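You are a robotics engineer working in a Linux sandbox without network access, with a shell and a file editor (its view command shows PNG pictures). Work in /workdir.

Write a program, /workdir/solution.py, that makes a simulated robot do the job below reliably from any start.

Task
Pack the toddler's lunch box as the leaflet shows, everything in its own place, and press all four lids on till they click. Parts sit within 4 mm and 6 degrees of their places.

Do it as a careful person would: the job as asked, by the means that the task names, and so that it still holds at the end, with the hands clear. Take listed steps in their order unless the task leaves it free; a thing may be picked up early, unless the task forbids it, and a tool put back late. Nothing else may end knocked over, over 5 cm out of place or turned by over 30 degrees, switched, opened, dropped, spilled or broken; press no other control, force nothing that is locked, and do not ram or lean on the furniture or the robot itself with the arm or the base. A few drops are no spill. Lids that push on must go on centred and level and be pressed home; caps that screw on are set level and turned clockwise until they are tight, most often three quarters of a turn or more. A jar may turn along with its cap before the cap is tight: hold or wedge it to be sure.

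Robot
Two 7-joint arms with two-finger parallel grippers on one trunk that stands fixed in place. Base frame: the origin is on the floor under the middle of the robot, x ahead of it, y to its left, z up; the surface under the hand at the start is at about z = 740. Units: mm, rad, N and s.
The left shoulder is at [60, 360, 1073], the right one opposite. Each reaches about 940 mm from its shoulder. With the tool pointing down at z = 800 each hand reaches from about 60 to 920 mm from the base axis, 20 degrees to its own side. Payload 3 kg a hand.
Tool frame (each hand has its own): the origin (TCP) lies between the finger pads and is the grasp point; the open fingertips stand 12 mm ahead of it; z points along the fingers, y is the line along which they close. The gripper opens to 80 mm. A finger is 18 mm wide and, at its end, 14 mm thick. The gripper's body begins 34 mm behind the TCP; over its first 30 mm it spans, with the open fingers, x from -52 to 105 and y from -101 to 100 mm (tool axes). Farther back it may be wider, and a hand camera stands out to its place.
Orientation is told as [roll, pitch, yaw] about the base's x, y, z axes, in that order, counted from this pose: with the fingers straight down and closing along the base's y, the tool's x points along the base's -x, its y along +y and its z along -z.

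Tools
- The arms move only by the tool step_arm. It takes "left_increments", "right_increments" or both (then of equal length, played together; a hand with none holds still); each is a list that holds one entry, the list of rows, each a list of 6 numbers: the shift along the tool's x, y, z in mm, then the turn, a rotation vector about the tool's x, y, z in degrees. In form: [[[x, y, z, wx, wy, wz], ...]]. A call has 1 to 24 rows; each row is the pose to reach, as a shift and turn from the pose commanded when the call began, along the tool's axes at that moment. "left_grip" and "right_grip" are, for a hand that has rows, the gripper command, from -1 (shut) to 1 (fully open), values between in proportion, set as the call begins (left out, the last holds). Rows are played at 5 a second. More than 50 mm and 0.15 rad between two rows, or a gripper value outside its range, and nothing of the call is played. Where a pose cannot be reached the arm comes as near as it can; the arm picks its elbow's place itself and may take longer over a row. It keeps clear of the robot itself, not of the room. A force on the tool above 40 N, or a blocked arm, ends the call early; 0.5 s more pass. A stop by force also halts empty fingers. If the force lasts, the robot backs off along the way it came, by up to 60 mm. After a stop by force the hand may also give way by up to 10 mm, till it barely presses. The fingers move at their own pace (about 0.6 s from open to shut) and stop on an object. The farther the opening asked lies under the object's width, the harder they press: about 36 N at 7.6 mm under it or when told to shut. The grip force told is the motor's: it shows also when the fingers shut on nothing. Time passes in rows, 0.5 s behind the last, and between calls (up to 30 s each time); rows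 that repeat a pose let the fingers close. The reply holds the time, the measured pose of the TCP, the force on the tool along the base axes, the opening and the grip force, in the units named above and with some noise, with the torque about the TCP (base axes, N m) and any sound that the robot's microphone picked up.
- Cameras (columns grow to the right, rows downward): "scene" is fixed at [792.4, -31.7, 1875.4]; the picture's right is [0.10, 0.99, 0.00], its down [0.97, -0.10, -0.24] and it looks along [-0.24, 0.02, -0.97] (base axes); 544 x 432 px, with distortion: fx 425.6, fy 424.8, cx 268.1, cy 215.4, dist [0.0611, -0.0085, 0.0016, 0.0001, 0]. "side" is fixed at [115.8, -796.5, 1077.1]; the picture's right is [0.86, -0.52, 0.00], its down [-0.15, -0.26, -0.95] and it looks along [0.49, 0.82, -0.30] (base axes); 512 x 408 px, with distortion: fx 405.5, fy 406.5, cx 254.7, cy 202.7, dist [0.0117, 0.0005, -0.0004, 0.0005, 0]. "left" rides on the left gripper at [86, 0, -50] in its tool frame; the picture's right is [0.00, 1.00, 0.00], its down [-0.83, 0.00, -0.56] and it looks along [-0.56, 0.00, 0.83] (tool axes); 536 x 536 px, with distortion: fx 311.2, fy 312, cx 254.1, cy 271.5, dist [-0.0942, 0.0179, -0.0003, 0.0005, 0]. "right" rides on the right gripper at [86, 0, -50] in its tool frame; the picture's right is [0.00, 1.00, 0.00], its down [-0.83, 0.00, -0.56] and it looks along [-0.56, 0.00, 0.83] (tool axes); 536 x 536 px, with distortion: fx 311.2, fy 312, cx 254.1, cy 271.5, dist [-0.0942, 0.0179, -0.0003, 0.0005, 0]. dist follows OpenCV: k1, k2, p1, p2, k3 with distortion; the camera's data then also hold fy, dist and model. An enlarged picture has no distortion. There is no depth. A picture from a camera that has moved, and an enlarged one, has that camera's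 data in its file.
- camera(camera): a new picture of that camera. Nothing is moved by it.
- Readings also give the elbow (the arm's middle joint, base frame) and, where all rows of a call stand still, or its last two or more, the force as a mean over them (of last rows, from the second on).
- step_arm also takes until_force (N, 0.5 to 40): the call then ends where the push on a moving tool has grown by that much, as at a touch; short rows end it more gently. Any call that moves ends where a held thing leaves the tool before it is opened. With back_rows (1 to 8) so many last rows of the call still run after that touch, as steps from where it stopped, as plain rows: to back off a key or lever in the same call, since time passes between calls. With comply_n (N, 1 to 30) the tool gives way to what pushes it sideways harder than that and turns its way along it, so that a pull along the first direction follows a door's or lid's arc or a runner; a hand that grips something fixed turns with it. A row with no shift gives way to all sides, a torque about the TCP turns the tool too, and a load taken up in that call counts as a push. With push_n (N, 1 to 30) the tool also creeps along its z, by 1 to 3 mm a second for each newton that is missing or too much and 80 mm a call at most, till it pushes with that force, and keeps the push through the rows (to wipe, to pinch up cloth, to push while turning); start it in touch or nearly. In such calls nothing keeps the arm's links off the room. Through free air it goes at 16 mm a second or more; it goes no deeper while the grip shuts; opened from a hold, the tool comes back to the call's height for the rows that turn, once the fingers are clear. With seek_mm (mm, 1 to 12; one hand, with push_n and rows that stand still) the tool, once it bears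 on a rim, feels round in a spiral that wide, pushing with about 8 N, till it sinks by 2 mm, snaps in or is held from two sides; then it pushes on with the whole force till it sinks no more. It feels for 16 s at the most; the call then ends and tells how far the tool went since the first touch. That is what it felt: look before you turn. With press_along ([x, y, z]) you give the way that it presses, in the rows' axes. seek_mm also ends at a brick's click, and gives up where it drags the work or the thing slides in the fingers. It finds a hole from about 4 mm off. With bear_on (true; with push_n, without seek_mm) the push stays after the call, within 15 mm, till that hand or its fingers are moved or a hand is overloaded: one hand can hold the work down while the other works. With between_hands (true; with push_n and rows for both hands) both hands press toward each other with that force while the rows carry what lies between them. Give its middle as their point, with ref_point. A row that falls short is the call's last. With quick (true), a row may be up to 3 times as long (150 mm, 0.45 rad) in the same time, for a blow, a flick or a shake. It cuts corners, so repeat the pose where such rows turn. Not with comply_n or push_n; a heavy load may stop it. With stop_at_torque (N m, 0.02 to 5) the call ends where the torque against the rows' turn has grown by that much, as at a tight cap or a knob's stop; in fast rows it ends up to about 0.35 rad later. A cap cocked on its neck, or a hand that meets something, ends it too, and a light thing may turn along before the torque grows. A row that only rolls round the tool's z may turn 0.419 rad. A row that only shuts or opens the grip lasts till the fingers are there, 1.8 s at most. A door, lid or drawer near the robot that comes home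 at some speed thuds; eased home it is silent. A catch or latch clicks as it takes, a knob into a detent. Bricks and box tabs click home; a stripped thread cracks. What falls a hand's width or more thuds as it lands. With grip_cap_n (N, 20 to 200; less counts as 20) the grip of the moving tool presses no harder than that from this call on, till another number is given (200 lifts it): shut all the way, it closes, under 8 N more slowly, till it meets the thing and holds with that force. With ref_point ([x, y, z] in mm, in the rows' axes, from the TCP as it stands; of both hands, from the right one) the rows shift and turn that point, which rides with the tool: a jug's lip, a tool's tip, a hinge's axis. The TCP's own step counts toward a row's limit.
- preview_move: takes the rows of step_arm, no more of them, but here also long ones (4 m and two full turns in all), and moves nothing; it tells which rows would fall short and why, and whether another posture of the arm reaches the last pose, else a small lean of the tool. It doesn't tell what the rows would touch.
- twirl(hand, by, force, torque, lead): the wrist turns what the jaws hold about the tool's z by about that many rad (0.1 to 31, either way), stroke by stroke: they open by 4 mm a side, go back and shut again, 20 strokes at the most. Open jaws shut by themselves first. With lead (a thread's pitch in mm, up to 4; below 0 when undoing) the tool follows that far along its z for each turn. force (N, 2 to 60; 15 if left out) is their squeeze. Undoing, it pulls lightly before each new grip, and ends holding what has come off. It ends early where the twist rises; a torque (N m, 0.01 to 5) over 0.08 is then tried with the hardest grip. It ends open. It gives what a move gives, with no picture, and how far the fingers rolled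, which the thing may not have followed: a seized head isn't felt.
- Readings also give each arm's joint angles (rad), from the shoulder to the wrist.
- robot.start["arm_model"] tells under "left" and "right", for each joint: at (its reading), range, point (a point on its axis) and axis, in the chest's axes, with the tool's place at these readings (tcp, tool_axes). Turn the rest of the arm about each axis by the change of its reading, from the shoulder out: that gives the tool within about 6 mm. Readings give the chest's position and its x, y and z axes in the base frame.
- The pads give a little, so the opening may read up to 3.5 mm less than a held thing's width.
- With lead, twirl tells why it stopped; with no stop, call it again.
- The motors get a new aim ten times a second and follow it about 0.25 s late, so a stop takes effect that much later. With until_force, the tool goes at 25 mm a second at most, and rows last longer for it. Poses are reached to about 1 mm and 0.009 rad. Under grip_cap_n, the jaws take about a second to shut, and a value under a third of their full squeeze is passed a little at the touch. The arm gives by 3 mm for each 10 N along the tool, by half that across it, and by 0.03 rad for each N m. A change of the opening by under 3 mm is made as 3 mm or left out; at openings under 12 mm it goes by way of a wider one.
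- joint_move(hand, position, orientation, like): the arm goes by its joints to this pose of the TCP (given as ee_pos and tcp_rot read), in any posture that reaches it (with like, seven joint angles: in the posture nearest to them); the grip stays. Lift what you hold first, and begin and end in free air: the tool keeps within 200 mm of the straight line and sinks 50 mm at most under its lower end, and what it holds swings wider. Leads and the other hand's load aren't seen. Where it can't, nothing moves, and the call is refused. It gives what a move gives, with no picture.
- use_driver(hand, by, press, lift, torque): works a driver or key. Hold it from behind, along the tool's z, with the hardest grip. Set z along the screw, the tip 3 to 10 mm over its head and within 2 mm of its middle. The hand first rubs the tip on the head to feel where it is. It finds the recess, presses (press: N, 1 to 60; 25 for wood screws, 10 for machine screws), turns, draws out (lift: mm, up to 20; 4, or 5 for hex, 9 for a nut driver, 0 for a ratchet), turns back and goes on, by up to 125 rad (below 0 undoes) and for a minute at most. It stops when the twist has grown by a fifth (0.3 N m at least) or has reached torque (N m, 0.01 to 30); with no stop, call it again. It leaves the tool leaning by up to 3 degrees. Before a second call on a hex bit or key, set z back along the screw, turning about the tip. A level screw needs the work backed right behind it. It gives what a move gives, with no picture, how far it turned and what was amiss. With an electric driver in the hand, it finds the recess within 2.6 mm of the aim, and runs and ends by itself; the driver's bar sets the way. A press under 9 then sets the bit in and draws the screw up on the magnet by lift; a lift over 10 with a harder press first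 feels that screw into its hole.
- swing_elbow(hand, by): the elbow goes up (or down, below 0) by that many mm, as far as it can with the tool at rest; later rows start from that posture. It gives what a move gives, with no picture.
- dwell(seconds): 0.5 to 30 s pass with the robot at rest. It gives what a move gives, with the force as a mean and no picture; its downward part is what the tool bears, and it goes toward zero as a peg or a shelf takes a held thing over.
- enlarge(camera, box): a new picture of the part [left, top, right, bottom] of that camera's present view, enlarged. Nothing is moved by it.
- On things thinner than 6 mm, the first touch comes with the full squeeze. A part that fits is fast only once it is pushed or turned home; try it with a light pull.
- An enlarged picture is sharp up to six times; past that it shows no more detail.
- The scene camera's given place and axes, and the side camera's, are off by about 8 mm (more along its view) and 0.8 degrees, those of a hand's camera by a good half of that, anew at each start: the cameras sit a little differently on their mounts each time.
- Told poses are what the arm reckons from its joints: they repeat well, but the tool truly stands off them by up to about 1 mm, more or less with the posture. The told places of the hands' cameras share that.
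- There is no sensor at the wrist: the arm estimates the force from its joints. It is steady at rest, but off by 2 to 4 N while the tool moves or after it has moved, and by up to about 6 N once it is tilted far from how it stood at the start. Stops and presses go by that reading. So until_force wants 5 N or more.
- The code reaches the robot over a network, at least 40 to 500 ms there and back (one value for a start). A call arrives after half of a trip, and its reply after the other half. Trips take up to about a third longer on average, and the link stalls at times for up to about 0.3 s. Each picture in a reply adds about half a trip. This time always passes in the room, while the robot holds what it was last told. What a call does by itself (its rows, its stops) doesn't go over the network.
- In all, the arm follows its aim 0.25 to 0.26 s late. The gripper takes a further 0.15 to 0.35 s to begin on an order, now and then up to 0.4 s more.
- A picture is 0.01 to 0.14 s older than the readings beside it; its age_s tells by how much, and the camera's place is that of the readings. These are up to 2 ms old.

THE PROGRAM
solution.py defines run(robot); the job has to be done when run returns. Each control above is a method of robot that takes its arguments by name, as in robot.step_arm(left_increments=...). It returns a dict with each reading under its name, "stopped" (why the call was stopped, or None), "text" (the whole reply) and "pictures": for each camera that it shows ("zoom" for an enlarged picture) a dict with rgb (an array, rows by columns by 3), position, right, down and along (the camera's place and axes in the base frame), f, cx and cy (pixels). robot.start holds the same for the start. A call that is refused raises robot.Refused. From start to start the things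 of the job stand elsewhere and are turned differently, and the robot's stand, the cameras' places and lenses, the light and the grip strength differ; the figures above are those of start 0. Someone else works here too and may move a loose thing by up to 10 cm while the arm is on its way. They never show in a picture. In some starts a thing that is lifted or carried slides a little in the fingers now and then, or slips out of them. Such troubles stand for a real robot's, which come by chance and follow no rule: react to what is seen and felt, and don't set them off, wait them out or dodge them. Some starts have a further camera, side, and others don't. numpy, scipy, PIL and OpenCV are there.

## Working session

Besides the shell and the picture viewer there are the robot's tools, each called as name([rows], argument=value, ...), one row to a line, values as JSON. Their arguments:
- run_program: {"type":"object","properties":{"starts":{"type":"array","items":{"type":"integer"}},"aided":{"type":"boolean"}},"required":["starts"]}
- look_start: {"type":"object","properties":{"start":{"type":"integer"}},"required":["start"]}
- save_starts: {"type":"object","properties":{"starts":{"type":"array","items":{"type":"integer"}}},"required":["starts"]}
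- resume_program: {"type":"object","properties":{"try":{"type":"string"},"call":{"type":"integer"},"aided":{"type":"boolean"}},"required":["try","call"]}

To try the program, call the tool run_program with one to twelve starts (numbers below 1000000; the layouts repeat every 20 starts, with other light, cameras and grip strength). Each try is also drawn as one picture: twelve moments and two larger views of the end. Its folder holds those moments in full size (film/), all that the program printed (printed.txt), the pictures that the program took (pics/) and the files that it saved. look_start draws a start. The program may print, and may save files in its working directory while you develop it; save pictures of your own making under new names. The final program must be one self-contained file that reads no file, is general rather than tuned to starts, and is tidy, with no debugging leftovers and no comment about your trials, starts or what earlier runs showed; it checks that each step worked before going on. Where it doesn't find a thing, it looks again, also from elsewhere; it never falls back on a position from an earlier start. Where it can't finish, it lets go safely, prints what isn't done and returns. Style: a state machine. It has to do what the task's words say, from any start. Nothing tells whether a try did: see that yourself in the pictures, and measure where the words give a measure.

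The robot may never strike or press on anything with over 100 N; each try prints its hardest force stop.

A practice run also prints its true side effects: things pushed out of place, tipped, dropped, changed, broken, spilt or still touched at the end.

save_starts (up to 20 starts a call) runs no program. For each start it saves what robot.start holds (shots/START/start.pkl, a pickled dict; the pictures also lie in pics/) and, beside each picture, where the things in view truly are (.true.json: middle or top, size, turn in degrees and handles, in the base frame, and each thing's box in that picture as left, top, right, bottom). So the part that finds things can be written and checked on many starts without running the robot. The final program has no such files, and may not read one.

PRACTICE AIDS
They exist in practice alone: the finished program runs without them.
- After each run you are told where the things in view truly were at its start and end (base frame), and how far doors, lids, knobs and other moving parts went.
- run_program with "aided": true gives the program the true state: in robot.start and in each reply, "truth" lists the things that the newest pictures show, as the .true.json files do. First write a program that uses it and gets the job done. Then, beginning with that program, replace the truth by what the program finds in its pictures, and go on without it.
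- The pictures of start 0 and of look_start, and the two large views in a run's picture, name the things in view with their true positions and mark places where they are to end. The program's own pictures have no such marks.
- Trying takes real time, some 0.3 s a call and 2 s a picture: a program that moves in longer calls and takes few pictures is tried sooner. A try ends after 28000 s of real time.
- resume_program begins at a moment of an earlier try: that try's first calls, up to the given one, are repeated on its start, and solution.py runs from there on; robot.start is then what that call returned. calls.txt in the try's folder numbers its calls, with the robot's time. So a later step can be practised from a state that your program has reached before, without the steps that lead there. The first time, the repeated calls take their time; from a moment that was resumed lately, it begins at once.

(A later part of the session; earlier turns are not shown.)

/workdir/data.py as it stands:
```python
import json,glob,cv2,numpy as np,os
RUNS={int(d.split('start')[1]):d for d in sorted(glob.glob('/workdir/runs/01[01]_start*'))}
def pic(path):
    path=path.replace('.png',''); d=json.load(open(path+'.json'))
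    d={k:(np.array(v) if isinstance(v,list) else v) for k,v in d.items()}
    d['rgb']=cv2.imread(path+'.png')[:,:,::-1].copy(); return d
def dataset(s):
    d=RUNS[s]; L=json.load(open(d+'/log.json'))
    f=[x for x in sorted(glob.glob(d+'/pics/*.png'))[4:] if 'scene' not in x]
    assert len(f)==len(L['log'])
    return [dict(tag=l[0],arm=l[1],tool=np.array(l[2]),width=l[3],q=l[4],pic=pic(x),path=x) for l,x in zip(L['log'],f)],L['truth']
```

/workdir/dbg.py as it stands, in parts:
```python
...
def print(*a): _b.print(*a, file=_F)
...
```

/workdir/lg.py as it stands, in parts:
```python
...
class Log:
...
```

```bash
cd /workdir; tail -c +29001 src/e_plan.py; echo ------------; head -c 20000 src/g_packer.py
```

```text
------------


# ----------------------------------------------------------------------------- the job

@dataclass(eq=False)
class Step:
    kind: Kind
    place: np.ndarray       # in the box's frame


NEAR, FAR, CELLS = -51.5, 15.5, (-54.5, 14.5, 83.5)
STEPS = [
    Step(LONG_DIVIDER, level(-18, 14.5, FLOOR, QUARTER)),
    Step(SHORT_DIVIDER, level(-18, -20, FLOOR)), Step(SHORT_DIVIDER, level(-18, 49, FLOOR)),
    *(Step(pot, level(FAR, cell, FLOOR)) for pot, cell in zip(POTS, CELLS)),
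    *(Step(POT_LID, level(FAR, cell, 36.5)) for cell in CELLS),
    Step(MUFFIN, level(NEAR, CELLS[1], FLOOR)),
    Step(RICE_CAKE, level(NEAR, CELLS[0], FLOOR)), Step(SANDWICH, level(NEAR, CELLS[2], FLOOR)),
    Step(RICE_CAKE, level(NEAR, CELLS[0], FLOOR + 16)), Step(SANDWICH, level(NEAR, CELLS[2], FLOOR + 22)),
    Step(FORK, level(66.5, -58.75, FLOOR, -QUARTER)), Step(SPOON, level(66.5, 58.75, FLOOR, -QUARTER)),
    Step(ICE_PACK, level(-18, -103, FLOOR)),
    Step(COVER, level(0, 0, 47, QUARTER)),
]


class Packer:
    """The state machine. Each state is a method that returns the next state, or raises a Fault."""

    MOST_FAULTS, MOST_STATES, MOST_DRAGS = 10, 150, 4      # in one step

    def __init__(self, robot):
        self.robot, self.bench = robot, Bench(robot)
        self.todo, self.flaws = list(STEPS), {}
        self.uppermost = {}                 # for each compartment, the step and the plan of its last part
        self.plan = None
        self.taken = self.in_hand = None    # the held part's frame in the tool frame, at first and at present
        self.last_seen = None               # the middle of a part that has to be looked for
        self.ill_seated = False             # whether that part has to be lifted and set anew
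        self.box_drawn = False
        self.faults = self.states = self.drags = 0

    def run(self):
        state = self.find_box
        while state:
            self.states += 1
            if self.faults > self.MOST_FAULTS or self.states > self.MOST_STATES:
                state = self.finish
            try:
                state = state()
            except Exception as fault:      # a Fault, a refused call, or a fit that broke down
                print(f"{self.kind.name}: {fault}")
                self.faults += 1
                state = self.recover

    @property
    def kind(self):
        return self.todo[0].kind

    @property
    def candidates(self):
        """The loose parts that would do for the present step."""
        return [thing for thing in self.bench.loose if thing.kind is self.kind]

    @property
    def arm(self):
        return self.plan.arm

    @property
    def load(self):
        return apply(self.in_hand, skin(self.kind))

    @property
    def place(self):
        """Where the present step's part belongs."""
        return self.bench.box.frame @ self.todo[0].place

    @property
    def pot(self):
        """The pot that is nearest to the present step's place."""
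        return min((thing for thing in self.bench.packed if thing.kind in POTS), key=lambda pot: gap(pot.frame, self.place))

    @property
    def goal(self):
        """Where the part is set down: in its place, but a pot's lid where the pot really stands."""
        if self.kind is POT_LID:
            return level(*self.pot.frame[:2, 3], self.place[2, 3])
        return self.place

    @property
    def stack(self):
        """The part that has been set, after the piece of food that it lies on, if there is one."""
        return [thing for thing in self.bench.packed
                if thing is self.plan.thing or thing.kind is self.kind and gap(thing.frame, self.place) < 30]

    @property
    def target(self):
        """Where that part is best dragged. Stacked pieces move as one, so each gets half of their stagger."""
        frame = self.plan.thing.frame
        stagger = inverse(nearest_equal(self.kind, self.stack[0].frame, frame)) @ frame
        return nearest_equal(self.kind, self.place, frame) @ level(*stagger[:2, 3] / 2, 0, yaw_of(stagger) / 2)

    # ---- getting to know the table

    def find_box(self):
        bench, views = self.bench, []
        for x, y, arm in product((520, 380, 680), (120, 380), bench.arms):
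            views += bench.tour(arm, [tool((x, y * arm.side, 1080), 0)])
            found = search(BOX, views)
            if found and found[0].trust > 0.3:
                bench.box = found[0]
                return self.survey
        raise Fault("the box is not to be seen")

    def survey(self):
        """Calibrates each hand's camera on the box, and finds all the things."""
        bench, views = self.bench, []
        for arm in bench.arms:
            over_box = [tool((*bench.box.middle[:2], z), yaw * arm.side * DEG) @ pose((25, 0, 0))
                        for yaw, z in ((60, 1000), (-20, 960), (-105, 1000))]
            own = bench.tour(arm, bench.stations(arm) + over_box)
            bench.calibrate(arm, own, own[-3:])
            views += own
        bench.loose = discover(bench.missing(), views, bench.things)
        bench.ground = cv2.convexHull(np.vstack([thing.footprint for thing in bench.things]))
        if any(bench.missing().values()):
            bench.sweep(40)
        return self.find

    def find(self):
        if not self.todo:
            return self.finish
        bench, self.plan = self.bench, None
        if not self.candidates and self.last_seen is not None and self.faults % 2:
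            arm = min(bench.arms, key=lambda arm: np.linalg.norm(arm.shoulder - self.last_seen))
            bench.loose += filter(None, [bench.seek_dropped(arm, self.kind, self.last_seen, self.goal)])
        if not self.candidates:
            bench.sweep((0, -50, 50)[self.faults % 3])
        return self.choose

    def choose(self):
        bench = self.bench
        plans = [Planner(bench.arms, bench.things, thing, self.goal).best() if not thing.overturned
                 else passing(bench.arms, bench.things, thing, self.goal) if self.kind in DIVIDERS
                 else righting(bench.arms, bench.things, thing) for thing in self.candidates]
        self.plan = min(filter(None, plans), key=lambda plan: plan.cost, default=None)
        return self.approach if self.plan and self.plan.pick.cost < 25 else self.make_room

    def make_room(self):
        """Draws the box aside, once in the job at most, if it is what makes a part hard to take."""
        bench = self.bench
        for thing in () if self.box_drawn else self.candidates:
            way = giving_way(bench.arms, bench.things, thing)
            if way:
                self.plan, self.box_drawn = None, bench.drag(way, 0)
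                if self.box_drawn:
                    bench.move_box(way.goal)
                bench.keep_track(bench.look_down(way.arm, bench.box))
                return self.choose
        return self.approach if self.plan else self.improvise

    def improvise(self):
        """A long part that has been dropped and offers no proper hold is pinched out, to be taken anew."""
        bench = self.bench
        plans = (plucking(bench.arms, bench.things, thing) for thing in self.candidates if thing.perched and self.kind in LONG)
        self.plan = next(filter(None, plans), None)
        return self.approach if self.plan else self.draw_clear

    def draw_clear(self):
        """Drags a part from where it is too far or too hemmed in to be taken, a little more firmly each time."""
        bench = self.bench
        self.drags += 1
        for thing in self.candidates:
            way = self.drags <= self.MOST_DRAGS and clearing(bench.arms, bench.things, thing, bench.ground)
            if way and bench.relocate(thing, [bench.look_down(way.arm, thing)]):
                way = clearing(bench.arms, bench.things, thing, bench.ground)
                if way and bench.drag(way, self.drags):
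                    thing.frame = way.goal
                    bench.relocate(thing, [bench.look_down(way.arm, thing)])
                    return self.choose
            bench.loose.remove(thing)
            self.last_seen = thing.middle
        self.drags = 0
        raise Fault("there is none that a hand can take")

    # ---- taking a part

    def approach(self):
        bench, plan, arm = self.bench, self.plan, self.arm
        height = max(80, 0.7 * self.kind.size[0])
        try:
            bench.travel(arm, arm.within_reach(shifted(plan.pick.tool, UP * height)), plan.pick.opening)
        except Fault:
            arm.handicap += 30
            raise
        views = [bench.look(arm)]
        if not bench.relocate(plan.thing, views):
            if plan.thing.overturned:
                return self.take_again("it no longer lies as it did")
            views += bench.tour(arm, [shifted(plan.pick.tool, UP * 200)])
            if not bench.relocate(plan.thing, views):
                return self.take_again("it is no longer where it was")
        bench.review(plan.thing, views[0])
        return self.close_in if plan.adapt_pick(Terrain(bench.things)) else self.choose

    def close_in(self):
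        """A last look, with the fingertips just above the part."""
        bench, plan, arm, thing = self.bench, self.plan, self.arm, self.plan.thing
        terrain = Terrain(bench.things)
        height = max(clear_height(plan.pick.tool, opening, None, terrain) for opening in (0, plan.pick.opening))
        hover = raised_to(plan.pick.tool, height)
        if arm.move(arm.within_reach(raised_to(hover, max(arm.pose[2, 3], height))), hover, step=25,
                    opening=plan.pick.opening):
            arm.handicap += 30
            raise Fault("the hand does not get to it")
        prior = close_to(thing.frame, thing.kind.middle, (0.7, 0.7, 0.3, 0.003, 0.003, 0.02))
        found = fit(thing.kind, thing.frame, [bench.look(arm)], prior, (4, 2.5, 1.5), bench.screens(thing))
        if found.score < 0.3:
            raise Fault("it is not under the hand")
        thing.frame = found.frame
        return self.grasp if plan.adapt_pick(Terrain(bench.things)) else self.choose

    def grasp(self):
        plan, arm, hold = self.plan, self.arm, self.plan.hold
        arm.move(raised_to(plan.pick.tool, arm.pose[2, 3]), opening=plan.pick.opening)
        arm.move(plan.pick.tool, step=5, until_force=7)
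        if np.linalg.norm(arm.pose[:3, 3] - plan.pick.tool[:3, 3]) > 3:
            raise Fault("the fingers met something on their way down")
        if hold.thin:
            arm.move(shifted(plan.pick.tool, -UP * 4.5), step=1, until_force=5)
        offset = apply(inverse(arm.pose), plan.pick.tool[:3, 3] - UP * plan.pick.fall) * (1, 0, 1)
        if hold.soft:
            arm.grip(hold.width + 1)
        arm.grip(hold.squeeze, settle=hold.soft)
        if not (hold.soft or arm.holds()) or arm.opening > 1.1 * hold.width + 1.5:
            raise Fault("the jaws did not get hold of it")
        self.taken = self.in_hand = pose(offset) @ inverse(plan.grasp)
        self.drags = 0
        self.bench.loose.remove(plan.thing)
        return self.carry

    # ---- bringing it to its place

    def holding(self):
        """Whether the part is in the jaws: as they feel, or, for soft food that hardly presses back, as it looks."""
        bench, arm, soft = self.bench, self.arm, self.plan.hold.soft
        return arm.holds(soft) or soft and bench.load_in_hand(
            arm, self.kind, arm.pose @ self.taken, bench.look(arm)).score > (0.7 if self.kind is RICE_CAKE else 0.55)

    def carry(self):
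        bench, arm = self.bench, self.arm
        bench.rise(arm, self.load)
        if not self.holding():
            raise Fault("it did not come up with the hand")
        if self.kind is POT_LID and self.faults and self.plan.spot is None:     # its pot may have been shifted
            bench.go(arm, shifted(self.plan.place.tool, UP * 120), load=self.load)
            bench.measure(self.pot, [bench.look(arm)])
        bench.go(arm, shifted(self.plan.place.tool, UP * 12), load=self.load)
        if not self.holding():
            raise Fault("it slipped out of the fingers")
        return self.aim

    def aim(self):
        """Measures the part in the hand and the box beneath it."""
        bench, plan, arm = self.bench, self.plan, self.arm
        view = bench.look(arm)
        held = bench.load_in_hand(arm, self.kind, arm.pose @ self.taken, view)
        if held.score < 0.25 and plan.spot is None:
            raise Fault("it is not to be seen in the hand")
        self.in_hand = inverse(arm.pose) @ held.frame if held.score > 0.25 else self.taken
        if plan.onward:
            return self.hand_over
        if (self.kind in (RICE_CAKE, SANDWICH) and plan.spot is None and self.faults < 2
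                and angle_between(self.in_hand, self.taken) > 8 * DEG):     # askew, it would shift the piece beneath
            self.faults += 1
            plan.set_aside(inverse(self.in_hand), bench.things, bench.arms)
            return self.carry
        if plan.spot is not None:
            goals = [(shifted(plan.place.tool, -UP * plan.place.fall) @ inverse(plan.grasp), 0.0)]
        else:
            if self.kind is not COVER and not bench.follow_box(view, [held]):
                bench.go(arm, arm.within_reach(raised_to(arm.pose, 1000)), load=self.load)
                bench.seek_box(bench.look(arm))
            goals = equals(self.kind, self.goal)
        place = best_place(arm, self.kind, goals, inverse(self.in_hand), Terrain(bench.things), plan.place.tool)
        if place.cost == np.inf and plan.spot is None:
            raise Fault("its place is out of reach")
        if place.cost == np.inf:
            return self.lower
        plan.grasp, plan.place = inverse(self.in_hand), place
        if gap(place.tool, arm.pose) > 12 or angle_between(place.tool, arm.pose) > 12 * DEG or arm.pose[2, 3] > 990:
            return self.carry
        return self.lower

    def hand_over(self):
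        """The other hand takes the part by its faces, and the first one draws back."""
        bench, giver, onward = self.bench, self.arm, self.plan.onward
        taker, grip = onward.arm, giver.pose @ self.in_hand @ onward.grasp
        bench.go(taker, grip @ ASIDE, 56)
        if not taker.move(grip @ BACK, grip, step=8, until_force=8):
            taker.grip(0)
        taken = taker.holds()
        leaving = giver if taken else taker
        if taken:
            self.plan, self.taken, self.in_hand = onward, inverse(onward.grasp), inverse(onward.grasp)
        leaving.grip(56)
        leaving.move(leaving.pose @ BACK, leaving.pose @ ASIDE, step=12)
        bench.park(leaving)
        if not taken:
            raise Fault("the other hand did not get hold of it")
        return self.carry

    def lower(self):
        arm, place, hold = self.arm, self.plan.place, self.plan.hold
        arm.clicked = False
        for _ in range(2):
            arm.move(raised_to(place.tool, arm.pose[2, 3]))
        beyond = -1.0 * (place.fall < 1) if hold.soft else 3.0 * (place.fall < 0.5)
        if self.holding() and not arm.move(shifted(place.tool, UP * 5), step=5, until_force=8):
            arm.move(shifted(place.tool, -UP * beyond), step=2, until_force=8)
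        if not self.holding():
            raise Fault("it slipped out of the fingers")
        if self.plan.pinch:
            return self.release
        if self.kind in DIVIDERS and self.plan.spot is not None:
            return self.regrip
        slack = 22 if self.kind in DIVIDERS else 3.5
        if arm.pose[2, 3] > place.tool[2, 3] + slack and (self.plan.spot is None or self.faults < 4):
            raise Fault("it does not go down into its place")
        return self.press_cover if self.kind is COVER and self.plan.spot is None else self.release

    def regrip(self):
        """Takes a new hold of a divider that stands on the table between the fingers, since it may have slid in them."""
        plan, arm = self.plan, self.arm
        stand = raised_to(Thing(self.kind, arm.pose @ self.in_hand).straightened, plan.spot[2, 3])
        plan.grasp, plan.spot, self.in_hand = inverse(self.taken), None, self.taken
        plan.place = best_place(arm, self.kind, equals(self.kind, self.goal), plan.grasp, Terrain(self.bench.things))
        arm.grip(plan.hold.release)
        arm.move(stand @ plan.grasp, step=5, until_force=7)
        arm.grip(plan.hold.squeeze)
        return self.carry

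    def release(self):
        bench, plan, arm, thing = self.bench, self.plan, self.arm, self.plan.thing
        left = Thing(self.kind, shifted(arm.pose, -UP * plan.place.fall) @ self.in_hand)
        righted = self.kind in CUTLERY and thing.overturned and not left.overturned
        arm.grip(plan.hold.release + 14 * (left.overturned or bool(plan.pinch)))
        self.in_hand, thing.perched = None, plan.spot is None
        thing.frame = self.goal if plan.spot is None else left.straightened
        (bench.packed if plan.spot is None else bench.loose).append(thing)
        arm.move(shifted(arm.pose, UP * 45), step=12)
        if plan.pinch:
            return self.take_again("it has been laid aside")
        if righted and self.faults < 4:
            bench.side_up(arm, thing)
            self.faults += thing.overturned
        if self.kind is COVER and plan.spot is not None:
            bench.keep_track(bench.look_down(arm, bench.box))
        return self.placed() if plan.spot is None else self.find

    def placed(self):
        """The state that follows once the part has come to its place."""
        return self.press_lid if self.kind is POT_LID else self.press_divider if self.kind in DIVIDERS else self.check

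    # ---- pressing home and checking

    def touch_top(self, aside=0.0):
        """Sets the shut fingertips on the middle of the part; returns how much too high its top stands."""
        arm = self.arm
        top = tool(apply(self.goal, (0, aside, self.kind.size[2] + FINGERTIP)), yaw_of(arm.pose @ DOWN))
        self.bench.go(arm, shifted(top, UP * 12), 0)
        arm.move(shifted(top, UP * 12), step=8, until_force=8)
        arm.move(shifted(top, -UP * 6), step=2, until_force=6)
        return arm.pose[2, 3] - top[2, 3]

    def press_divider(self):
        excess = self.touch_top(aside=6)
        self.bench.rise(self.arm)
        return self.check if excess < 2.5 else self.take_again("it stands too high")

    def press_lid(self):
        arm = self.arm
        if self.touch_top() < 6:
            arm.call([STILL] * 10, push_n=28)
            if not arm.clicked:
                arm.call([STILL] * 14, push_n=30)
        self.bench.rise(arm)
        return self.check if arm.clicked else self.take_again("it did not click")

    def press_cover(self):
        arm = self.arm
        for _ in range(2):
            arm.call([STILL] * 14, push_n=30)
            if arm.clicked:
                arm.move(shifted(arm.pose, UP * 9), step=3)
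                return self.release
        raise Fault("it did not click")

    def take_again(self, reason):
        """The state that follows when the part does not sit as it should."""
        print(f"{self.kind.name}: {reason}")
        self.faults += 1
        (self.bench.packed if self.plan.thing in self.bench.packed else self.bench.loose).remove(self.plan.thing)
        self.last_seen, self.ill_seated = self.plan.thing.middle, self.kind in (POT_LID, *DIVIDERS)
        return self.seek_dropped

    def check(self):
        """Measures from above whether the part sits in its place."""
        bench, arm, thing = self.bench, self.arm, self.plan.thing
        view = bench.look_down(arm, thing)
        if self.kind is not COVER:
            bench.keep_track(view)
        before = thing.frame
        if bench.measure(thing, [view]) < 0.75 and bench.measure(
                thing, [view, bench.look_down(arm, thing, QUARTER)]) < CREDIBLE:
            return self.take_again("it is not to be seen in its place")
        for lower in self.stack[:-1] if self.drags else ():
            lower.frame = thing
```

```bash
cd /workdir; tail -c +20001 src/g_packer.py; cat dbg.py
```

```text
.frame @ inverse(before) @ lower.frame
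        shift = max(gap(self.place, part.frame) for part in self.stack)
        angle = max(angle_between(nearest_equal(self.kind, self.place, part.frame), part.frame) for part in self.stack)
        if self.kind in DIVIDERS:
            aside = abs(apply(inverse(self.place), thing.frame[:3, 3])[1])
            if aside > 3.5 or shift > 10 or angle > 4 * DEG:
                return self.take_again("it is not in its slots")
        elif self.kind is not COVER:
            if self.drags < self.MOST_DRAGS and (shift > 2.2 + 0.2 * self.drags and gap(self.target, thing.frame) > 1
                                                 or angle > 4.2 * DEG and angle_between(self.target, thing.frame) > 2 * DEG):
                return self.nudge
            self.flaws.pop(self.todo[0], None)
            if shift > 4 or angle > 6 * DEG:
                self.flaws[self.todo[0]] = f"{self.kind.name} ({shift:.0f} mm, {angle / DEG:.0f} degrees off)"
        return self.next_step

    def nudge(self):
        """Drags the part to its place, a little more firmly each time."""
        bench, thing = self.bench, self.plan.thing
        terrain = Terrain([other for other in bench.things if other is not thing])
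        self.drags += 1
        for arm in sorted(bench.arms, key=lambda arm: arm is not self.arm):
            way = best_drag(arm, thing, self.target, terrain)
            if way:
                if bench.drag(way, self.drags - 1):
                    break
                return self.take_again("it has not gone down into its place")
        return self.check

    def next_step(self):
        step = self.todo.pop(0)
        self.faults = self.states = self.drags = 0
        self.last_seen = None
        for arm in self.bench.arms:
            arm.handicap = 0.0
        if self.todo and self.kind is COVER:
            return self.inspect
        if step.kind not in DIVIDERS:
            self.uppermost[tuple(step.place[:2, 3])] = step, self.plan
        return self.find

    def inspect(self):
        """Before the box is shut, a part that has been pushed aside since it was set is checked once more."""
        bench, arm, self.plan = self.bench, self.arm, None
        views = [bench.look_down(arm, bench.box, swivel) for swivel in (0, QUARTER)]
        bench.keep_track(views[-1])
        while self.uppermost:
            step, plan = self.uppermost.popitem()[1]
            place, thing = bench.box.frame @ step.place, plan.thing
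            if bench.measure(thing, views) > 0.5 and (
                    gap(place, thing.frame) > 3
                    or angle_between(nearest_equal(step.kind, place, thing.frame), thing.frame) > 5.5 * DEG):
                self.todo.insert(0, step)
                self.plan = plan
                return self.check
        return self.find

    # ---- when something went wrong, and at the end

    def recover(self):
        bench = self.bench
        if not bench.loose and not bench.packed and not self.plan:
            return self.survey if bench.box and self.faults % 2 else self.find_box
        if not self.plan:
            return self.find
        arm = self.arm
        if self.in_hand is None:
            arm.grip(max(self.plan.pick.opening, arm.opening))
            bench.rise(arm)
            return self.placed() if self.plan.thing in bench.packed else self.find
        if not self.holding():
            self.last_seen, self.ill_seated = apply(arm.pose @ self.in_hand, self.kind.middle), False
            self.in_hand = None
            bench.rise(arm)
            return self.seek_dropped
        if self.faults % 3 == 0 or self.kind in (COVER, *DIVIDERS) and gap(arm.pose, self.place) < 70:
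            self.plan.set_aside(inverse(self.in_hand), bench.things, bench.arms)
        return self.carry

    def seek_dropped(self):
        """Looks for a part that has left the fingers, first where it did so, then where it was taken."""
        bench, plan, arm = self.bench, self.plan, self.arm
        found = Thing(self.kind, self.goal, perched=True)
        if not (self.kind in CUTLERY and gap(pose(self.last_seen), self.goal) < 25
                and bench.measure(found, [bench.look_down(arm, found)]) > CREDIBLE):
            found = bench.seek_dropped(arm, self.kind, self.last_seen, self.goal)
        if not found and gap(pose(self.last_seen), plan.thing.frame) > 80:
            found = bench.seek_dropped(arm, self.kind, plan.thing.middle, self.goal)
        if not found:
            return self.find
        if self.kind in CUTLERY and not (covers(bench.box.footprint, found.middle) and found.middle[2] < TABLE + 40):
            bench.side_up(arm, found)
        place = nearest_equal(self.kind, self.goal, found.frame)
        if (self.ill_seated or self.kind is COVER or np.linalg.norm(place[:3, 3] - found.frame[:3, 3]) > 12
                or angle_between(place, found.frame) > 25 * DEG):
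            bench.loose.append(found)
            return self.find
        plan.thing, found.frame = found, level(*found.frame[:2, 3], place[2, 3], yaw_of(found.frame))
        bench.packed.append(found)
        return self.placed()

    def finish(self):
        """Puts down what is still held, clears the hands, and says how the job stands."""
        bench = self.bench
        if self.in_hand is not None:
            with suppress(Fault, self.robot.Refused):
                self.plan.set_aside(inverse(self.in_hand), bench.things, bench.arms)
                self.carry()
            with suppress(self.robot.Refused):
                arm = self.arm
                arm.move(raised_to(arm.pose, TABLE + FINGERTIP), step=5, until_force=6)
                arm.grip(self.plan.hold.release)
                bench.rise(arm)
        for arm in bench.arms:
            with suppress(Fault, self.robot.Refused):
                bench.park(arm)
        left = [*self.flaws.values(), *(step.kind.name for step in self.todo)]
        print("Not done: " + ", ".join(left) if left else "The lunch box is packed and shut.")


def run(robot):
    Packer(robot).run()


# ---- development hooks (not part of the final program)
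import time as _t, pickle as _pk, traceback as _tb
np.set_printoptions(precision=1, suppress=True, linewidth=200)
_S = dict(n=0, views=[], fits=[], truth=[], depth=0, P=None)
_NM = {'long divider':'long divider','short divider':'short divider','purple pot':'purple snack pot','green pot':'green snack pot','orange pot':'orange snack pot',
 'sandwich':'sandwich square','rice cake':'rice cake','muffin':'mini muffin','ice pack':'ice pack','spoon':'chunky spoon','fork':'chunky fork','pot lid':'snack pot lid','lunch box':'lunch box'}
import builtins as _b
_F = open('dbg.txt', 'w', buffering=1)
def print(*a): _b.print(*a, file=_F)
class _R:
    def __init__(s, r): s._r = r; s.start = r.start; s.Refused = r.Refused
    def __getattr__(s, k):
        f = getattr(s._r, k)
        def g(**a):
            _S['n'] += 1
            try: r = f(**a)
            except Exception as e: print('   !!', k, e); raise
            if 'truth' in r and k in ('camera', 'enlarge'): _S['truth'] = r['truth']
            if k == 'enlarge': _S.setdefault('zooms', {})[_S['n']] = r['pictures']['zoom']
            if k == 'joint_move': print('     #%d unwind' % _S['n'])
            if k == 'step_arm':
                h = 'left' if 'left_increments' in a else 'right'
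                ex = [l[:150] for l in r['text'].split('\n') if not l.startswith(('left_', 'right_', 'chest', 'clock', 'stop', 'truth')) and 'joints allow' not in l and l.strip()]
                if r['stopped'] or ex or 'push_n' in a:
                    print('     #%d %s %s F%s w%.1f/%.1f %s %s' % (_S['n'], h[0], np.array(r[h+'_ee_pos']), np.array(r[h+'_ft_force']), r[h+'_grip_width'], r[h+'_grip_force'], (r['stopped'] or '')[11:75], ex or ''))
            return r
        return g
def _err(kind, frame):
    c = [t for t in _S['truth'] if t['name'] == _NM.get(kind.name)]
    if not c: return ''
    m = apply(frame, kind.middle); t = min(c, key=lambda t: np.linalg.norm(m - t['centre']))
    y = wrap(yaw_of(frame) - t['yaw']*DEG, np.pi/(2 if kind in (SANDWICH, BOX) else 1))/DEG if kind.symmetry else 0
    if kind is POT_LID and np.linalg.norm(m - t['centre']) > 30: return ''
    return 'err%s y%.1f t%.0f/%d' % (m - t['centre'], y, tilt_of(frame)/DEG, t['tilt'])
_look = Bench.look; View.n = -1
def _lk(s, arm):
    v = _look(s, arm); v.n = _S['n']
    _S['views'].append(dict(n=v.n, arm=arm.name, tool=v.tool, opening=arm.opening, mount=arm.mount, balance=arm.balance, truth=_S['truth'], state=_S.get('state'), kind=_S['P'].kind.name if _S['P'].todo else None,
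        in_hand=_S['P'].in_hand, things=[(t.kind.name, t.frame.copy(), t in s.packed) for t in s.things]))
    return v
Bench.look = _lk
import sys as _sys
def _wrapfit(name):
    f0 = globals()[name]
    def f(kind, frame, views, *a, **k):
        who = _sys._getframe(1).f_code.co_name
        r = f0(kind, frame, views, *a, **k)
        if who == '<genexpr>' or who == '<listcomp>': who = _sys._getframe(2).f_code.co_name
        if who not in ('settle', 'search', 'review', 'tumbled') or who == 'review' and r.score < .25 and r.seen > 50:
            _S['fits'].append((who, kind.name, frame, r.frame, r.score, [v.n for v in views]))
            print('    %s %s v%s s%.2f n%d d%s a%.1f %s' % (who, kind.name, views[-1].n, r.score, r.seen, r.middle - apply(frame, kind.middle), angle_between(r.frame, frame)/DEG, _err(kind, r.frame)))
        return r
    globals()[name] = f
_wrapfit('fit'); _wrapfit('settle')
_sn = snugness
def snugness(t, v, s):
    r = _sn(t, v, s); print('  SIDE %s roll %.0f %.2f+%.2f=%.2f %s' % (t.kind.name, t.roll/DEG, t.score, r, t.score + r, _err(t.kind, t.frame)[-8:])); return r
def _wrapstate(name):
    f0 = getattr(Packer, name)
    def f(s):
        _S['state'] = name
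        if name in ('find', 'recover'): print('%s %s #%d t%.0f cpu%.0f' % (name.upper(), s.kind.name if s.todo else '', _S['n'], s.bench.readings.get('clock', 0), _t.process_time()), 'j3 %.1f %.1f' % tuple(a.wound for a in s.bench.arms))
        if name in ('find',): _dump(s)
        try: r = f0(s)
        except (Fault, s.robot.Refused): raise
        except Exception: print(_tb.format_exc()); raise SystemExit
        p = s.plan
        if name == 'survey': print(' mounts', [a.mount*[1,1,1,57,57,57] for a in s.bench.arms], 'missing', {k.name: n for k, n in s.bench.missing().items() if n})
        if name == 'draw_clear': print('  DRAWN CLEAR')
        if name == 'make_room' and r.__name__ == 'choose': print('  DRAWN BOX', s.box_drawn)
        if name in ('choose', 'make_room', 'improvise') and r.__name__ == 'approach': print('  plan %s c%.0f at%s pick t%.0f c%.0f o%.0f l%.1f g(%.0f,p%.0f) place z%.0f fall%.0f %s' % (p.arm.name, p.cost, p.thing.middle, tilt_of(p.pick.tool@DOWN)/DEG, p.pick.cost, p.pick.opening, p.pick.fall, p.grasp[0,3], tilt_of(p.grasp@DOWN)/DEG, p.place.tool[2,3], p.place.fall, '' if p.spot is None else 'VIA %s' % p.spot[:3,3]), 'PINCH' * bool(p.pinch))
        if name == 'seek_dropped': print('  SEEK', [(t.middle, 's%.2f'%t.score, t.perched, _err(t.kind, t.frame)) for t in s.bench.things if t.kind is s.kind], r.__name__)
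        if name == 'hand_over': print('  HANDED', p.arm.name, p.arm.pose[:3,3], 'w%.1f/%.1f' % (p.arm.opening, p.arm.read('grip_force')))
        if name == 'nudge': print('  NUDGE', r.__name__)
        if name == 'grasp': print('    grasp #%d w%.1f/%.1f' % (_S['n'], p.arm.opening, p.arm.read('grip_force')))
        if name == 'lower': print('    lower #%d d%s w%.1f/%.1f' % (_S['n'], p.arm.pose[:3,3]-p.place.tool[:3,3], p.arm.opening, p.arm.read('grip_force')))
        if name == 'check':
            l = inverse(s.bench.box.frame) @ p.thing.frame; st = s.todo[0]
            o = '    CHECK off%s' % (l[:3,3]-st.place[:3,3])
            B = [t for t in _S['truth'] if t['name'] == 'lunch box']; c = [t for t in _S['truth'] if t['name'] == _NM.get(p.thing.kind.name)]
            if B and c:
                y = yaw_of(s.bench.box.frame); g = level(*B[0]['centre'][:2], TABLE, y + wrap(B[0]['yaw']*DEG - y, np.pi/2)) @ st.place
                o += ' TRUE-' + _err(p.thing.kind, g)
            print(o)
        return r
    f.__name__ = name
    setattr(Packer, name, f)
for _n in [n for n, v in vars(Packer).items() if callable(v) and n[0] != '_' and n != 'run' and v.__code__.co_argcount == 1 and n not in ('placed', 'touch_top', 'holding')]: _wrapstate(_n)
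def _dump(s):
    b = s.bench
    _S.setdefault('snaps', {})[_S['n']] = dict(todo=len(s.todo), box=b.box.frame.copy(), loose=[(t.kind.name, t.frame.copy()) for t in b.loose], packed=[(t.kind.name, t.frame.copy()) for t in b.packed], arms=[(a.mount, a.balance) for a in b.arms])
def run(robot):
    P = _S['P'] = Packer(_R(robot))
    try:
        if 'RESUME' in globals():
            N = {k.name: k for k in KINDS}; d, n = RESUME; z = _pk.loads(bytes.fromhex(d)); b = P.bench; _S['n'] = n
            P.todo = P.todo[-z['todo']:]; b.box = Thing(BOX, z['box']); b.loose = [Thing(N[k], f) for k, f in z['loose']]; b.packed = [Thing(N[k], f) for k, f in z['packed']]
            for a, (m, bl) in zip(b.arms, z['arms']): a.mount, a.balance = m, bl
            P.find_box = P.find; b.ground = cv2.convexHull(np.vstack([t.footprint for t in b.things]))
            if 'HOOK' in globals(): exec(HOOK, dict(globals(), P=P, b=b))
        if 'ONLY' in globals(): P.todo = P.todo[:ONLY]
        if 'PRE' in globals(): exec(PRE, dict(globals(), P=P, b=P.bench))
        P.run()
    except BaseException: print(_tb.format_exc()[-300:])
    print('END #%d t%.0f cpu%.0f' % (_S['n'], P.bench.readings.get('clock', 0), _t.process_time()))
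    _pk.dump(dict(left=len(P.todo), views=_S['views'], fits=_S['fits'], snaps=_S.get('snaps'), zooms=_S.get('zooms')), open('log.pkl', 'wb'))
```

```bash
cd /workdir; ls runs | tail -5; ls runs/075*; cat rep.py; cat lg.py; cat mo.py
```

```text
075_start355
075_start356
075_start357
075_start358
075_start359
runs/075_start350:
calls.txt
dbg.txt
film
film.png
log.pkl
pics
printed.txt
solution.py

runs/075_start351:
calls.txt
dbg.txt
film
film.png
log.pkl
pics
printed.txt
solution.py

runs/075_start352:
calls.txt
dbg.txt
film
film.png
log.pkl
pics
printed.txt
solution.py

runs/075_start353:
calls.txt
dbg.txt
film
film.png
log.pkl
pics
printed.txt
solution.py

runs/075_start354:
calls.txt
dbg.txt
film
film.png
log.pkl
pics
printed.txt
solution.py

runs/075_start355:
calls.txt
dbg.txt
film
film.png
log.pkl
pics
printed.txt
solution.py

runs/075_start356:
calls.txt
dbg.txt
film
film.png
log.pkl
pics
printed.txt
solution.py

runs/075_start357:
calls.txt
dbg.txt
film
film.png
log.pkl
pics
printed.txt
solution.py

runs/075_start358:
calls.txt
dbg.txt
film
film.png
log.pkl
pics
printed.txt
solution.py

runs/075_start359:
calls.txt
dbg.txt
film
film.png
log.pkl
pics
printed.txt
solution.py
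"""short report of a batch: rep.py RUN [starts]"""
import sys,glob,re,numpy as np
for d in sorted(glob.glob('/workdir/runs/%s_start*'%sys.argv[1]),key=lambda d:int(d.split('start')[1])):
    if sys.argv[2:] and d.split('start')[1] not in sys.argv[2:]: continue
    L=open(d+'/dbg.txt').read().split('\n'); print('==',d.split('/')[-1],[l for l in L if l.startswith('END')]); kind=''; n=0; out=[]
    for l in L:
        if l.startswith('FIND'): kind=l[5:].split(' #')[0]; continue
        if 'mounts' in l:
            if '{}' not in l: out.append('  '+l[l.index('missing'):])
        elif 'CHECK' in l:
            off=np.array(re.search(r'off\[(.*?)\]',l)[1].split(),float); m=re.search(r'TRUE-err\[(.*?)\] y(\S+) t\d+/(\d+)',l)
            if np.linalg.norm(off)>2.8 or m and (np.linalg.norm(np.array(m[1].split(),float))>2.8 or abs(float(m[2]))>3.5 or int(m[3])>3): out.append('  %s:%s'%(kind,l[9:]))
        elif 'SEEK' in l or 'NUDGE' in l or 'DRAWN' in l: out.append(l[:200])
        elif 'VIA' in l: out.append('  %s: via%s'%(kind,l.split('VIA')[1]))
        elif l and not l.startswith((' ','END','RECOVER','The lunch')) or '!!' in l or 'File' in l: out.append('  '+(kind+': ' if l.startswith('no ') else '')+l[:130])
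        elif l.startswith('     #') and re.search('thud|limit|reach|left the tool.*xx',l): out.append('  %s:%s'%(kind,l[4:170]))
    seen=[]
    for o in out:
        if o not in seen[-2:] and len(seen)<16: print(o[:170]); seen.append(o)
import glob,pickle,os,time,sys
exec(''.join(open(f).read() for f in sorted(glob.glob('/workdir/src/*.py'))))
from data import pic; from m import montage
np.set_printoptions(precision=1,suppress=True,linewidth=200)
_s=open('/workdir/vt.py').read(); exec(_s[_s.index('def draw'):_s.index('def boxtruth')]); exec(_s[_s.index('KIND={'):_s.index('def standing')])
N={k.name:k for k in KINDS}
class Log:
    def __init__(s,d):
        s.d=glob.glob('/workdir/runs/'+d+'*')[0]; z=pickle.load(open(s.d+'/log.pkl','rb'))
        s.V={v['n']:v for v in z['views']}; s.fits=z['fits']; s.snaps=z['snaps']; s.cal=None
        if s.snaps: s.cal=dict(zip(('left','right'),s.snaps[min(s.snaps)]['arms']))
        f=sorted(glob.glob(s.d+'/pics/*.png'),key=lambda x:int(os.path.basename(x).split('_')[0])); f=[x for x in f if not os.path.basename(x).startswith('000')]
        f=[x for x in f if 'zoom' not in x]; s.files=dict(zip(sorted(s.V),f[-len(s.V):])); s.Z=sorted(z.get('zooms') or {})
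    def view(s,n):
        v=s.V[n]; m,b=s.cal[v['arm']] if s.cal else (v['mount'],v['balance'])
        w=View(pic(s.files[n]),v['tool'],v['opening'],m,b); w.n=n; return w
    def things(s,n): return [Thing(N[k],f) for k,f,p in s.V[n]['things']]
    def true(s,n,kind,near=None):
        c=[t for t in s.V[n]['truth'] if KIND.get(t['name']) is kind]
        if near is not None: c=[min(c,key=lambda t:np.linalg.norm(near-t['centre']))]
        return c
    def survey(s): return [s.view(n) for n,v in s.V.items() if v['state']=='survey']
def plot(things,name,area=((300,-600),(1059,600)),k=0.9,marks=()):
    T=Terrain(things); h=T.heights[0].copy()
    for p in marks:
        q=(p[:,:2]-WORK_AREA[0]).astype(int).clip(0,np.array(h.shape)-1); h[q[:,0],q[:,1]]=200
    a=(np.array(area)-WORK_AREA[0]).astype(int); im=h[a[0,0]:a[1,0],a[0,1]:a[1,1]][::-1,::-1]
    im=cv2.applyColorMap(np.clip(im*3.5,0,255).astype(np.uint8),cv2.COLORMAP_TURBO)
    cv2.imwrite(name,cv2.resize(im,None,fx=k,fy=k,interpolation=cv2.INTER_NEAREST))
def fake_arms(): return [Arm(None,n,{n+'_ee_pos':[400,300*s,1000],n+'_tcp_rot':[0,0,0]}) for n,s in (('left',1),('right',-1))]
def world(s): return [Thing(BOX,s['box'])]+[Thing(N[k],f) for k,f in s['loose']+s['packed']]
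def zoom(L,n):
    z=pickle.load(open(L.d+'/log.pkl','rb'))['zooms']; v=L.V[n-1]; m,b=(v['mount'],v['balance'])
    return View(z[n],v['tool'],v['opening'],m,b)
"""mo.py RUNDIR n n ...: montage of the views with these call numbers"""
import sys,glob,pickle
from PIL import Image,ImageDraw
d='/workdir/runs/'+sys.argv[1]; L=pickle.load(open(d+'/log.pkl','rb'))
ns=sorted([v['n'] for v in L['views']]+list(L.get('zooms') or []))
F=[f for f in sorted(glob.glob(d+'/pics/*.png')) if '/000_' not in f]
want=[int(a) for a in sys.argv[2:]]; S=400; c=min(3,len(want))
W=Image.new('RGB',(S*c,S*((len(want)+c-1)//c)))
for i,n in enumerate(want):
    im=Image.open(F[ns.index(n)]).resize((S,S)); ImageDraw.Draw(im).text((5,5),str(n),fill='red'); W.paste(im,(S*(i%c),S*(i//c)))
W.save('/workdir/a.png')
```

```bash
cd /workdir; for s in 351 355; do echo == $s; grep -v '^     #\|relocate\|follow_box\|close_in\|load_in' runs/075_start$s/dbg.txt | cut -c1-230 | head -45; done
```

```text
== 351
    calibrate lunch box v17 s0.99 n972 d[0. 0. 0.] a0.0 err[ 0.4  0.4 -0.6] y-0.4 t0/0
    calibrate lunch box v32 s0.99 n1297 d[0. 0. 0.] a0.0 err[ 0.1 -0.2 -0.6] y-0.5 t0/0
 mounts [array([ 3.7,  1.4, -0.3,  0.5,  0.3,  0.3]), array([ 1.5, -3.7, -5.9, -0.1, -0.1, -0.2])] missing {}
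FIND long divider #32 t73 cpu29 j3 0.0 0.5
  plan left c1 at[828.  202.9 764.1] pick t0 c1 o23 l0.0 g(0,p0) place z774 fall0  
    grasp #40 w3.5/35.2
long divider: emulated drop 0.60 at [692.5   9.9 861. ]
RECOVER long divider #44 t128 cpu30 j3 0.2 0.3
  SEEK [(array([740.1,  80.4, 758.1]), 's0.84', np.False_, 'err[1.1 0.4 0.1] y0.6 t0/0')] find
FIND long divider #54 t148 cpu34 j3 0.4 0.3
  plan left c1 at[740.1  80.4 758.1] pick t0 c0 o23 l0.0 g(0,p0) place z774 fall0  
    grasp #61 w3.5/35.1
    lower #68 d[ 0.9 -0.2  0.1] w3.5/34.4
    measure long divider v76 s1.00 n104 d[0.5 0.2 0. ] a0.3 err[0.8 1.2 0. ] y-0.4 t0/0
    CHECK off[0.6 0.2 0. ] TRUE-err[ 0.  -0.5  0. ] y0.0 t0/0
FIND short divider #76 t199 cpu36 j3 0.2 0.3
  plan left c3 at[755.9 203.7 764. ] pick t0 c1 o23 l0.0 g(-19,p0) place z774 fall0  
    grasp #83 w3.5/34.8
short divider: emulated drop 0.74 at [636.1 -57.4 857.8]
RECOVER short divider #87 t224 cpu37 j3 0.0 0.3
    seek_dropped short divider v97 s0.19 n246 d[ -2.6   3.8 -55.9] a0.1 err[ -1.9   5.2 -56.3] y0.2 t90/90
  SEEK [(array([792.2, 203.1, 764.1]), 's0.94', False, 'err[1.2 1.1 0.1] y-0.4 t0/0'), (array([695.7,   9.4, 797.6]), 's0.97', True, 'err[ 0.7  1.4 -0.4] y0.3 t90/90')] find
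FIND short divider #97 t243 cpu40 j3 0.4 0.3
  plan left c3 at[792.2 203.1 764.1] pick t0 c1 o23 l0.0 g(-19,p0) place z774 fall0  
    grasp #104 w3.5/35.0
    lower #111 d[ 0.6 -0.4  0.4] w3.5/34.8
    measure short divider v119 s0.94 n77 d[ 1.6 -0.4  0. ] a0.1 err[1.9 0.5 0. ] y-0.3 t0/0
    CHECK off[ 1.6 -0.4  0. ] TRUE-err[0. 0. 0.] y0.0 t0/0
FIND short divider #119 t293 cpu42 j3 0.1 0.3
  plan right c46 at[695.7   9.4 797.6] pick t0 c2 o55 l0.0 g(52,p90) place z977 fall0 VIA [460.   0. 960.] 
    grasp #129 w35.1/34.7
  HANDED left [443.4  42.6 998.1] w3.5/34.9
short divider: emulated drop 0.74 at [583.8 -38.6 874.1]
RECOVER short divider #141 t358 cpu43 j3 0.8 0.3
    seek_dropped short divider v153 s0.09 n246 d[  2.7   3.4 -36. ] a0.2 err[  3.6  20.  -20.3] y-0.2 t90/0
  SEEK [(array([633.9, -96.4, 777.6]), 's0.46', True, 'err[ 0.9 16.6 15.6] y-0.8 t88/0'), (array([ 634.7, -112.3,  762. ]), 's0.94', True, 'err[ 1.7  0.7 -0. ] y-0.3 t0/0')] find
FIND short divider #153 t388 cpu46 j3 0.3 0.3
  plan right c54 at[633.9 -96.4 777.6] pick t2 c9 o50 l0.0 g(-52,p90) place z1037 fall0 VIA [ 460.    0. 1020.] 
short divider: the jaws did not get hold of it
RECOVER short divider #167 t420 cpu47 j3 0.0 0.6
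FIND short divider #169 t424 cpu47 j3 0.0 0.6
  plan right c54 at[633.9 -96.6 777.6] pick t2 c9 o50 l0.0 g(-52,p90) place z1037 fall0 VIA [ 460.    0. 1020.] 
short divider: the jaws did not get hold of it
RECOVER short divider #181 t444 cpu48 j3 0.0 0.6
FIND short divider #183 t448 cpu48 j3 0.0 0.6
== 355
    calibrate lunch box v17 s1.00 n951 d[0. 0. 0.] a0.0 err[ 0.6 -1.4 -0.6] y-0.3 t0/0
    calibrate lunch box v32 s0.99 n1294 d[0. 0. 0.] a0.0 err[-1.2  0.2 -0.6] y-0.1 t0/0
 mounts [array([-3.7, -0.6, -6.5,  0.2,  0. , -0.1]), array([-1.9, -1.2, -0.6, -0.3,  0.1, -0.4])] missing {}
FIND long divider #32 t65 cpu29 j3 0.0 0.5
  plan left c1 at[801.6 187.6 764.1] pick t0 c1 o23 l0.0 g(0,p0) place z774 fall0  
    grasp #40 w3.1/34.7
long divider: emulated drop 0.48 at [683.2  26.1 861.9]
RECOVER long divider #44 t116 cpu30 j3 0.2 0.2
  SEEK [(array([724.1,  79.4, 768.9]), 's0.79', True, 'err[ 0.1 -0.6  0.9] y0.1 t6/6')] find
FIND long divider #54 t134 cpu33 j3 0.4 0.2
  plan left c4 at[724.1  79.4 768.9] pick t6 c2 o23 l0.0 g(-15,p0) place z774 fall0  
    grasp #61 w3.4/35.4
    lower #68 d[ 0.8 -0.7  5.8] w3.1/34.8
    measure long divider v76 s1.00 n105 d[0.6 0.3 0. ] a0.3 err[ 0.8 -0.9  0. ] y-0.3 t0/0
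    CHECK off[0.5 0.2 0. ] TRUE-err[-0.5 -0.1  0. ] y0.0 t0/0
FIND short divider #76 t181 cpu35 j3 0.3 0.2
  plan left c3 at[729.9 184.3 764.1] pick t0 c1 o23 l0.0 g(-19,p0) place z774 fall0  
    grasp #83 w3.6/35.0
short divider: emulated drop 0.74 at [626.9 -89.3 857.9]
RECOVER short divider #87 t203 cpu37 j3 0.5 0.2
    seek_dropped short divider v98 s0.20 n246 d[  5.2  -2.9 -34.9] a1.7 err[  5.9  -4.1 -34.3] y-3.6 t90/81
  SEEK [(array([766.1, 185.8, 764.1]), 's0.91', False, 'err[ 1.1 -1.2  0.1] y-0.2 t0/0'), (array([644.6, -43.2, 776.6]), 's0.95', True, 'err[ 0.6 -1.2  0.6] y22.7 t81/81')] find
FIND short divider #98 t224 cpu39 j3 0.5 0.2
  plan left c3 at[766.1 185.8 764.1] pick t0 c1 o23 l0.0 g(-19,p0) place z774 fall0  
    grasp #105 w3.6/34.7
    lower #112 d[ 0.4 -0.2  0.1] w3.6/35.4
    measure short divider v120 s0.87 n72 d[0.9 0.  0. ] a0.4 err[ 1.3 -0.3  0. ] y-0.5 t0/0
    CHECK off[0.9 0.1 0. ] TRUE-err[0.7 0.4 0. ] y0.0 t0/0
FIND short divider #120 t268 cpu41 j3 0.6 0.2
  plan right c70 at[644.6 -43.2 776.6] pick t9 c23 o55 l7.4 g(55,p90) place z977 fall0 VIA [460.   0. 960.] 
short divider: the jaws did not get hold of it
RECOVER short divider #135 t299 cpu42 j3 0.2 0.5
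FIND short divider #137 t303 cpu42 j3 0.2 0.5
  plan right c62 at[643.8 -40.8 776.6] pick t6 c15 o55 l0.5 g(55,p90) place z977 fall0 VIA [460.   0. 960.] 
short divider: it no longer lies as it did
    seek_dropped short divider v146 s0.16 n246 d[  6.4  -0.7 -34. ] a3.0 err[  5.5  -0.5 -34.3] y-4.6 t90/82
  SEEK [(array([644.1, -50.8, 775.7]), 's0.93', True, 'err[-0.9  0.2 -0.3] y23.2 t82/82'), (array([ 588.3, -151.7,  762. ]), 's0.91', True, 'err[ 0.3  1.3 -0. ] y0.4 t0/0')] find
FIND short divider #146 t324 cpu45 j3 0.2 0.5
  plan right c73 at[644.1 -50.8 775.7] pick t6 c26 o55 l7.0 g(55,p90) place z977 fall0 VIA [460.   0. 960.] 
    grasp #154 w35.3/35.1
short divider: the right hand was stopped on its way: stopped in row 24 (right hand): the held thing left the tool; the commanded pose is now the measured one
RECOVER short divider #156 t348 cpu46 j3 0.2 0.6
  SEEK [(array([ 589.7, -148.2,  779.3]), 's0.72', True, 'err[ 3.7 10.8 17.3] y0.4 t3/0'), (array([ 588.3, -151.7,  762. ]), 's0.91', True, 'err[ 2.3  7.3 -0. ] y1.4 t0/0')] find
FIND short divider #166 t367 cpu49 j3 0.2 0.7
  plan right c4 at[ 589.7 -148.2  779.3] pick t1 c2 o25 l0.0 g(-19,p0) place z774 fall0  
```

```bash
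cd /workdir; python mo.py 075_start351 149 151 153; cp a.png b.png; python mo.py 075_start355 162 164 166; python - <<'E'
from PIL import Image
a=Image.open('/workdir/b.png');b=Image.open('/workdir/a.png')
W=Image.new('RGB',(a.width,a.height+b.height));W.paste(a,(0,0));W.paste(b,(0,a.height));W.save('/workdir/a.png')
E
python - <<'E'
import sys; sys.path.insert(0,'/workdir')
from lg import *
for d,n in (('075_start351',153),('075_start355',166)):
    L=Log(d); print([ (t['centre'],t['tilt'],t['yaw']) for t in L.V[n]['truth'] if 'divider' in t['name']])
E
```

```text
[([633.0, -79.0, 762.0], 0, -90.0), ([-138.0, -440.0, 2.0], 90, -57.0), ([633.0, -113.0, 762.0], 0, 0.0)]
[([586.0, -125.0, 762.0], 0, -90.0), ([583.0, 278.0, 2.0], 90, -145.0), ([586.0, -159.0, 762.0], 0, -180.0)]Traceback (most recent call last):
  File "/workdir/mo.py", line 10, in <module>
    im=Image.open(F[ns.index(n)]).resize((S,S)); ImageDraw.Draw(im).text((5,5),str(n),fill='red'); W.paste(im,(S*(i%c),S*(i//c)))
                    ~~~~~~~~^^^
ValueError: 149 is not in list
```

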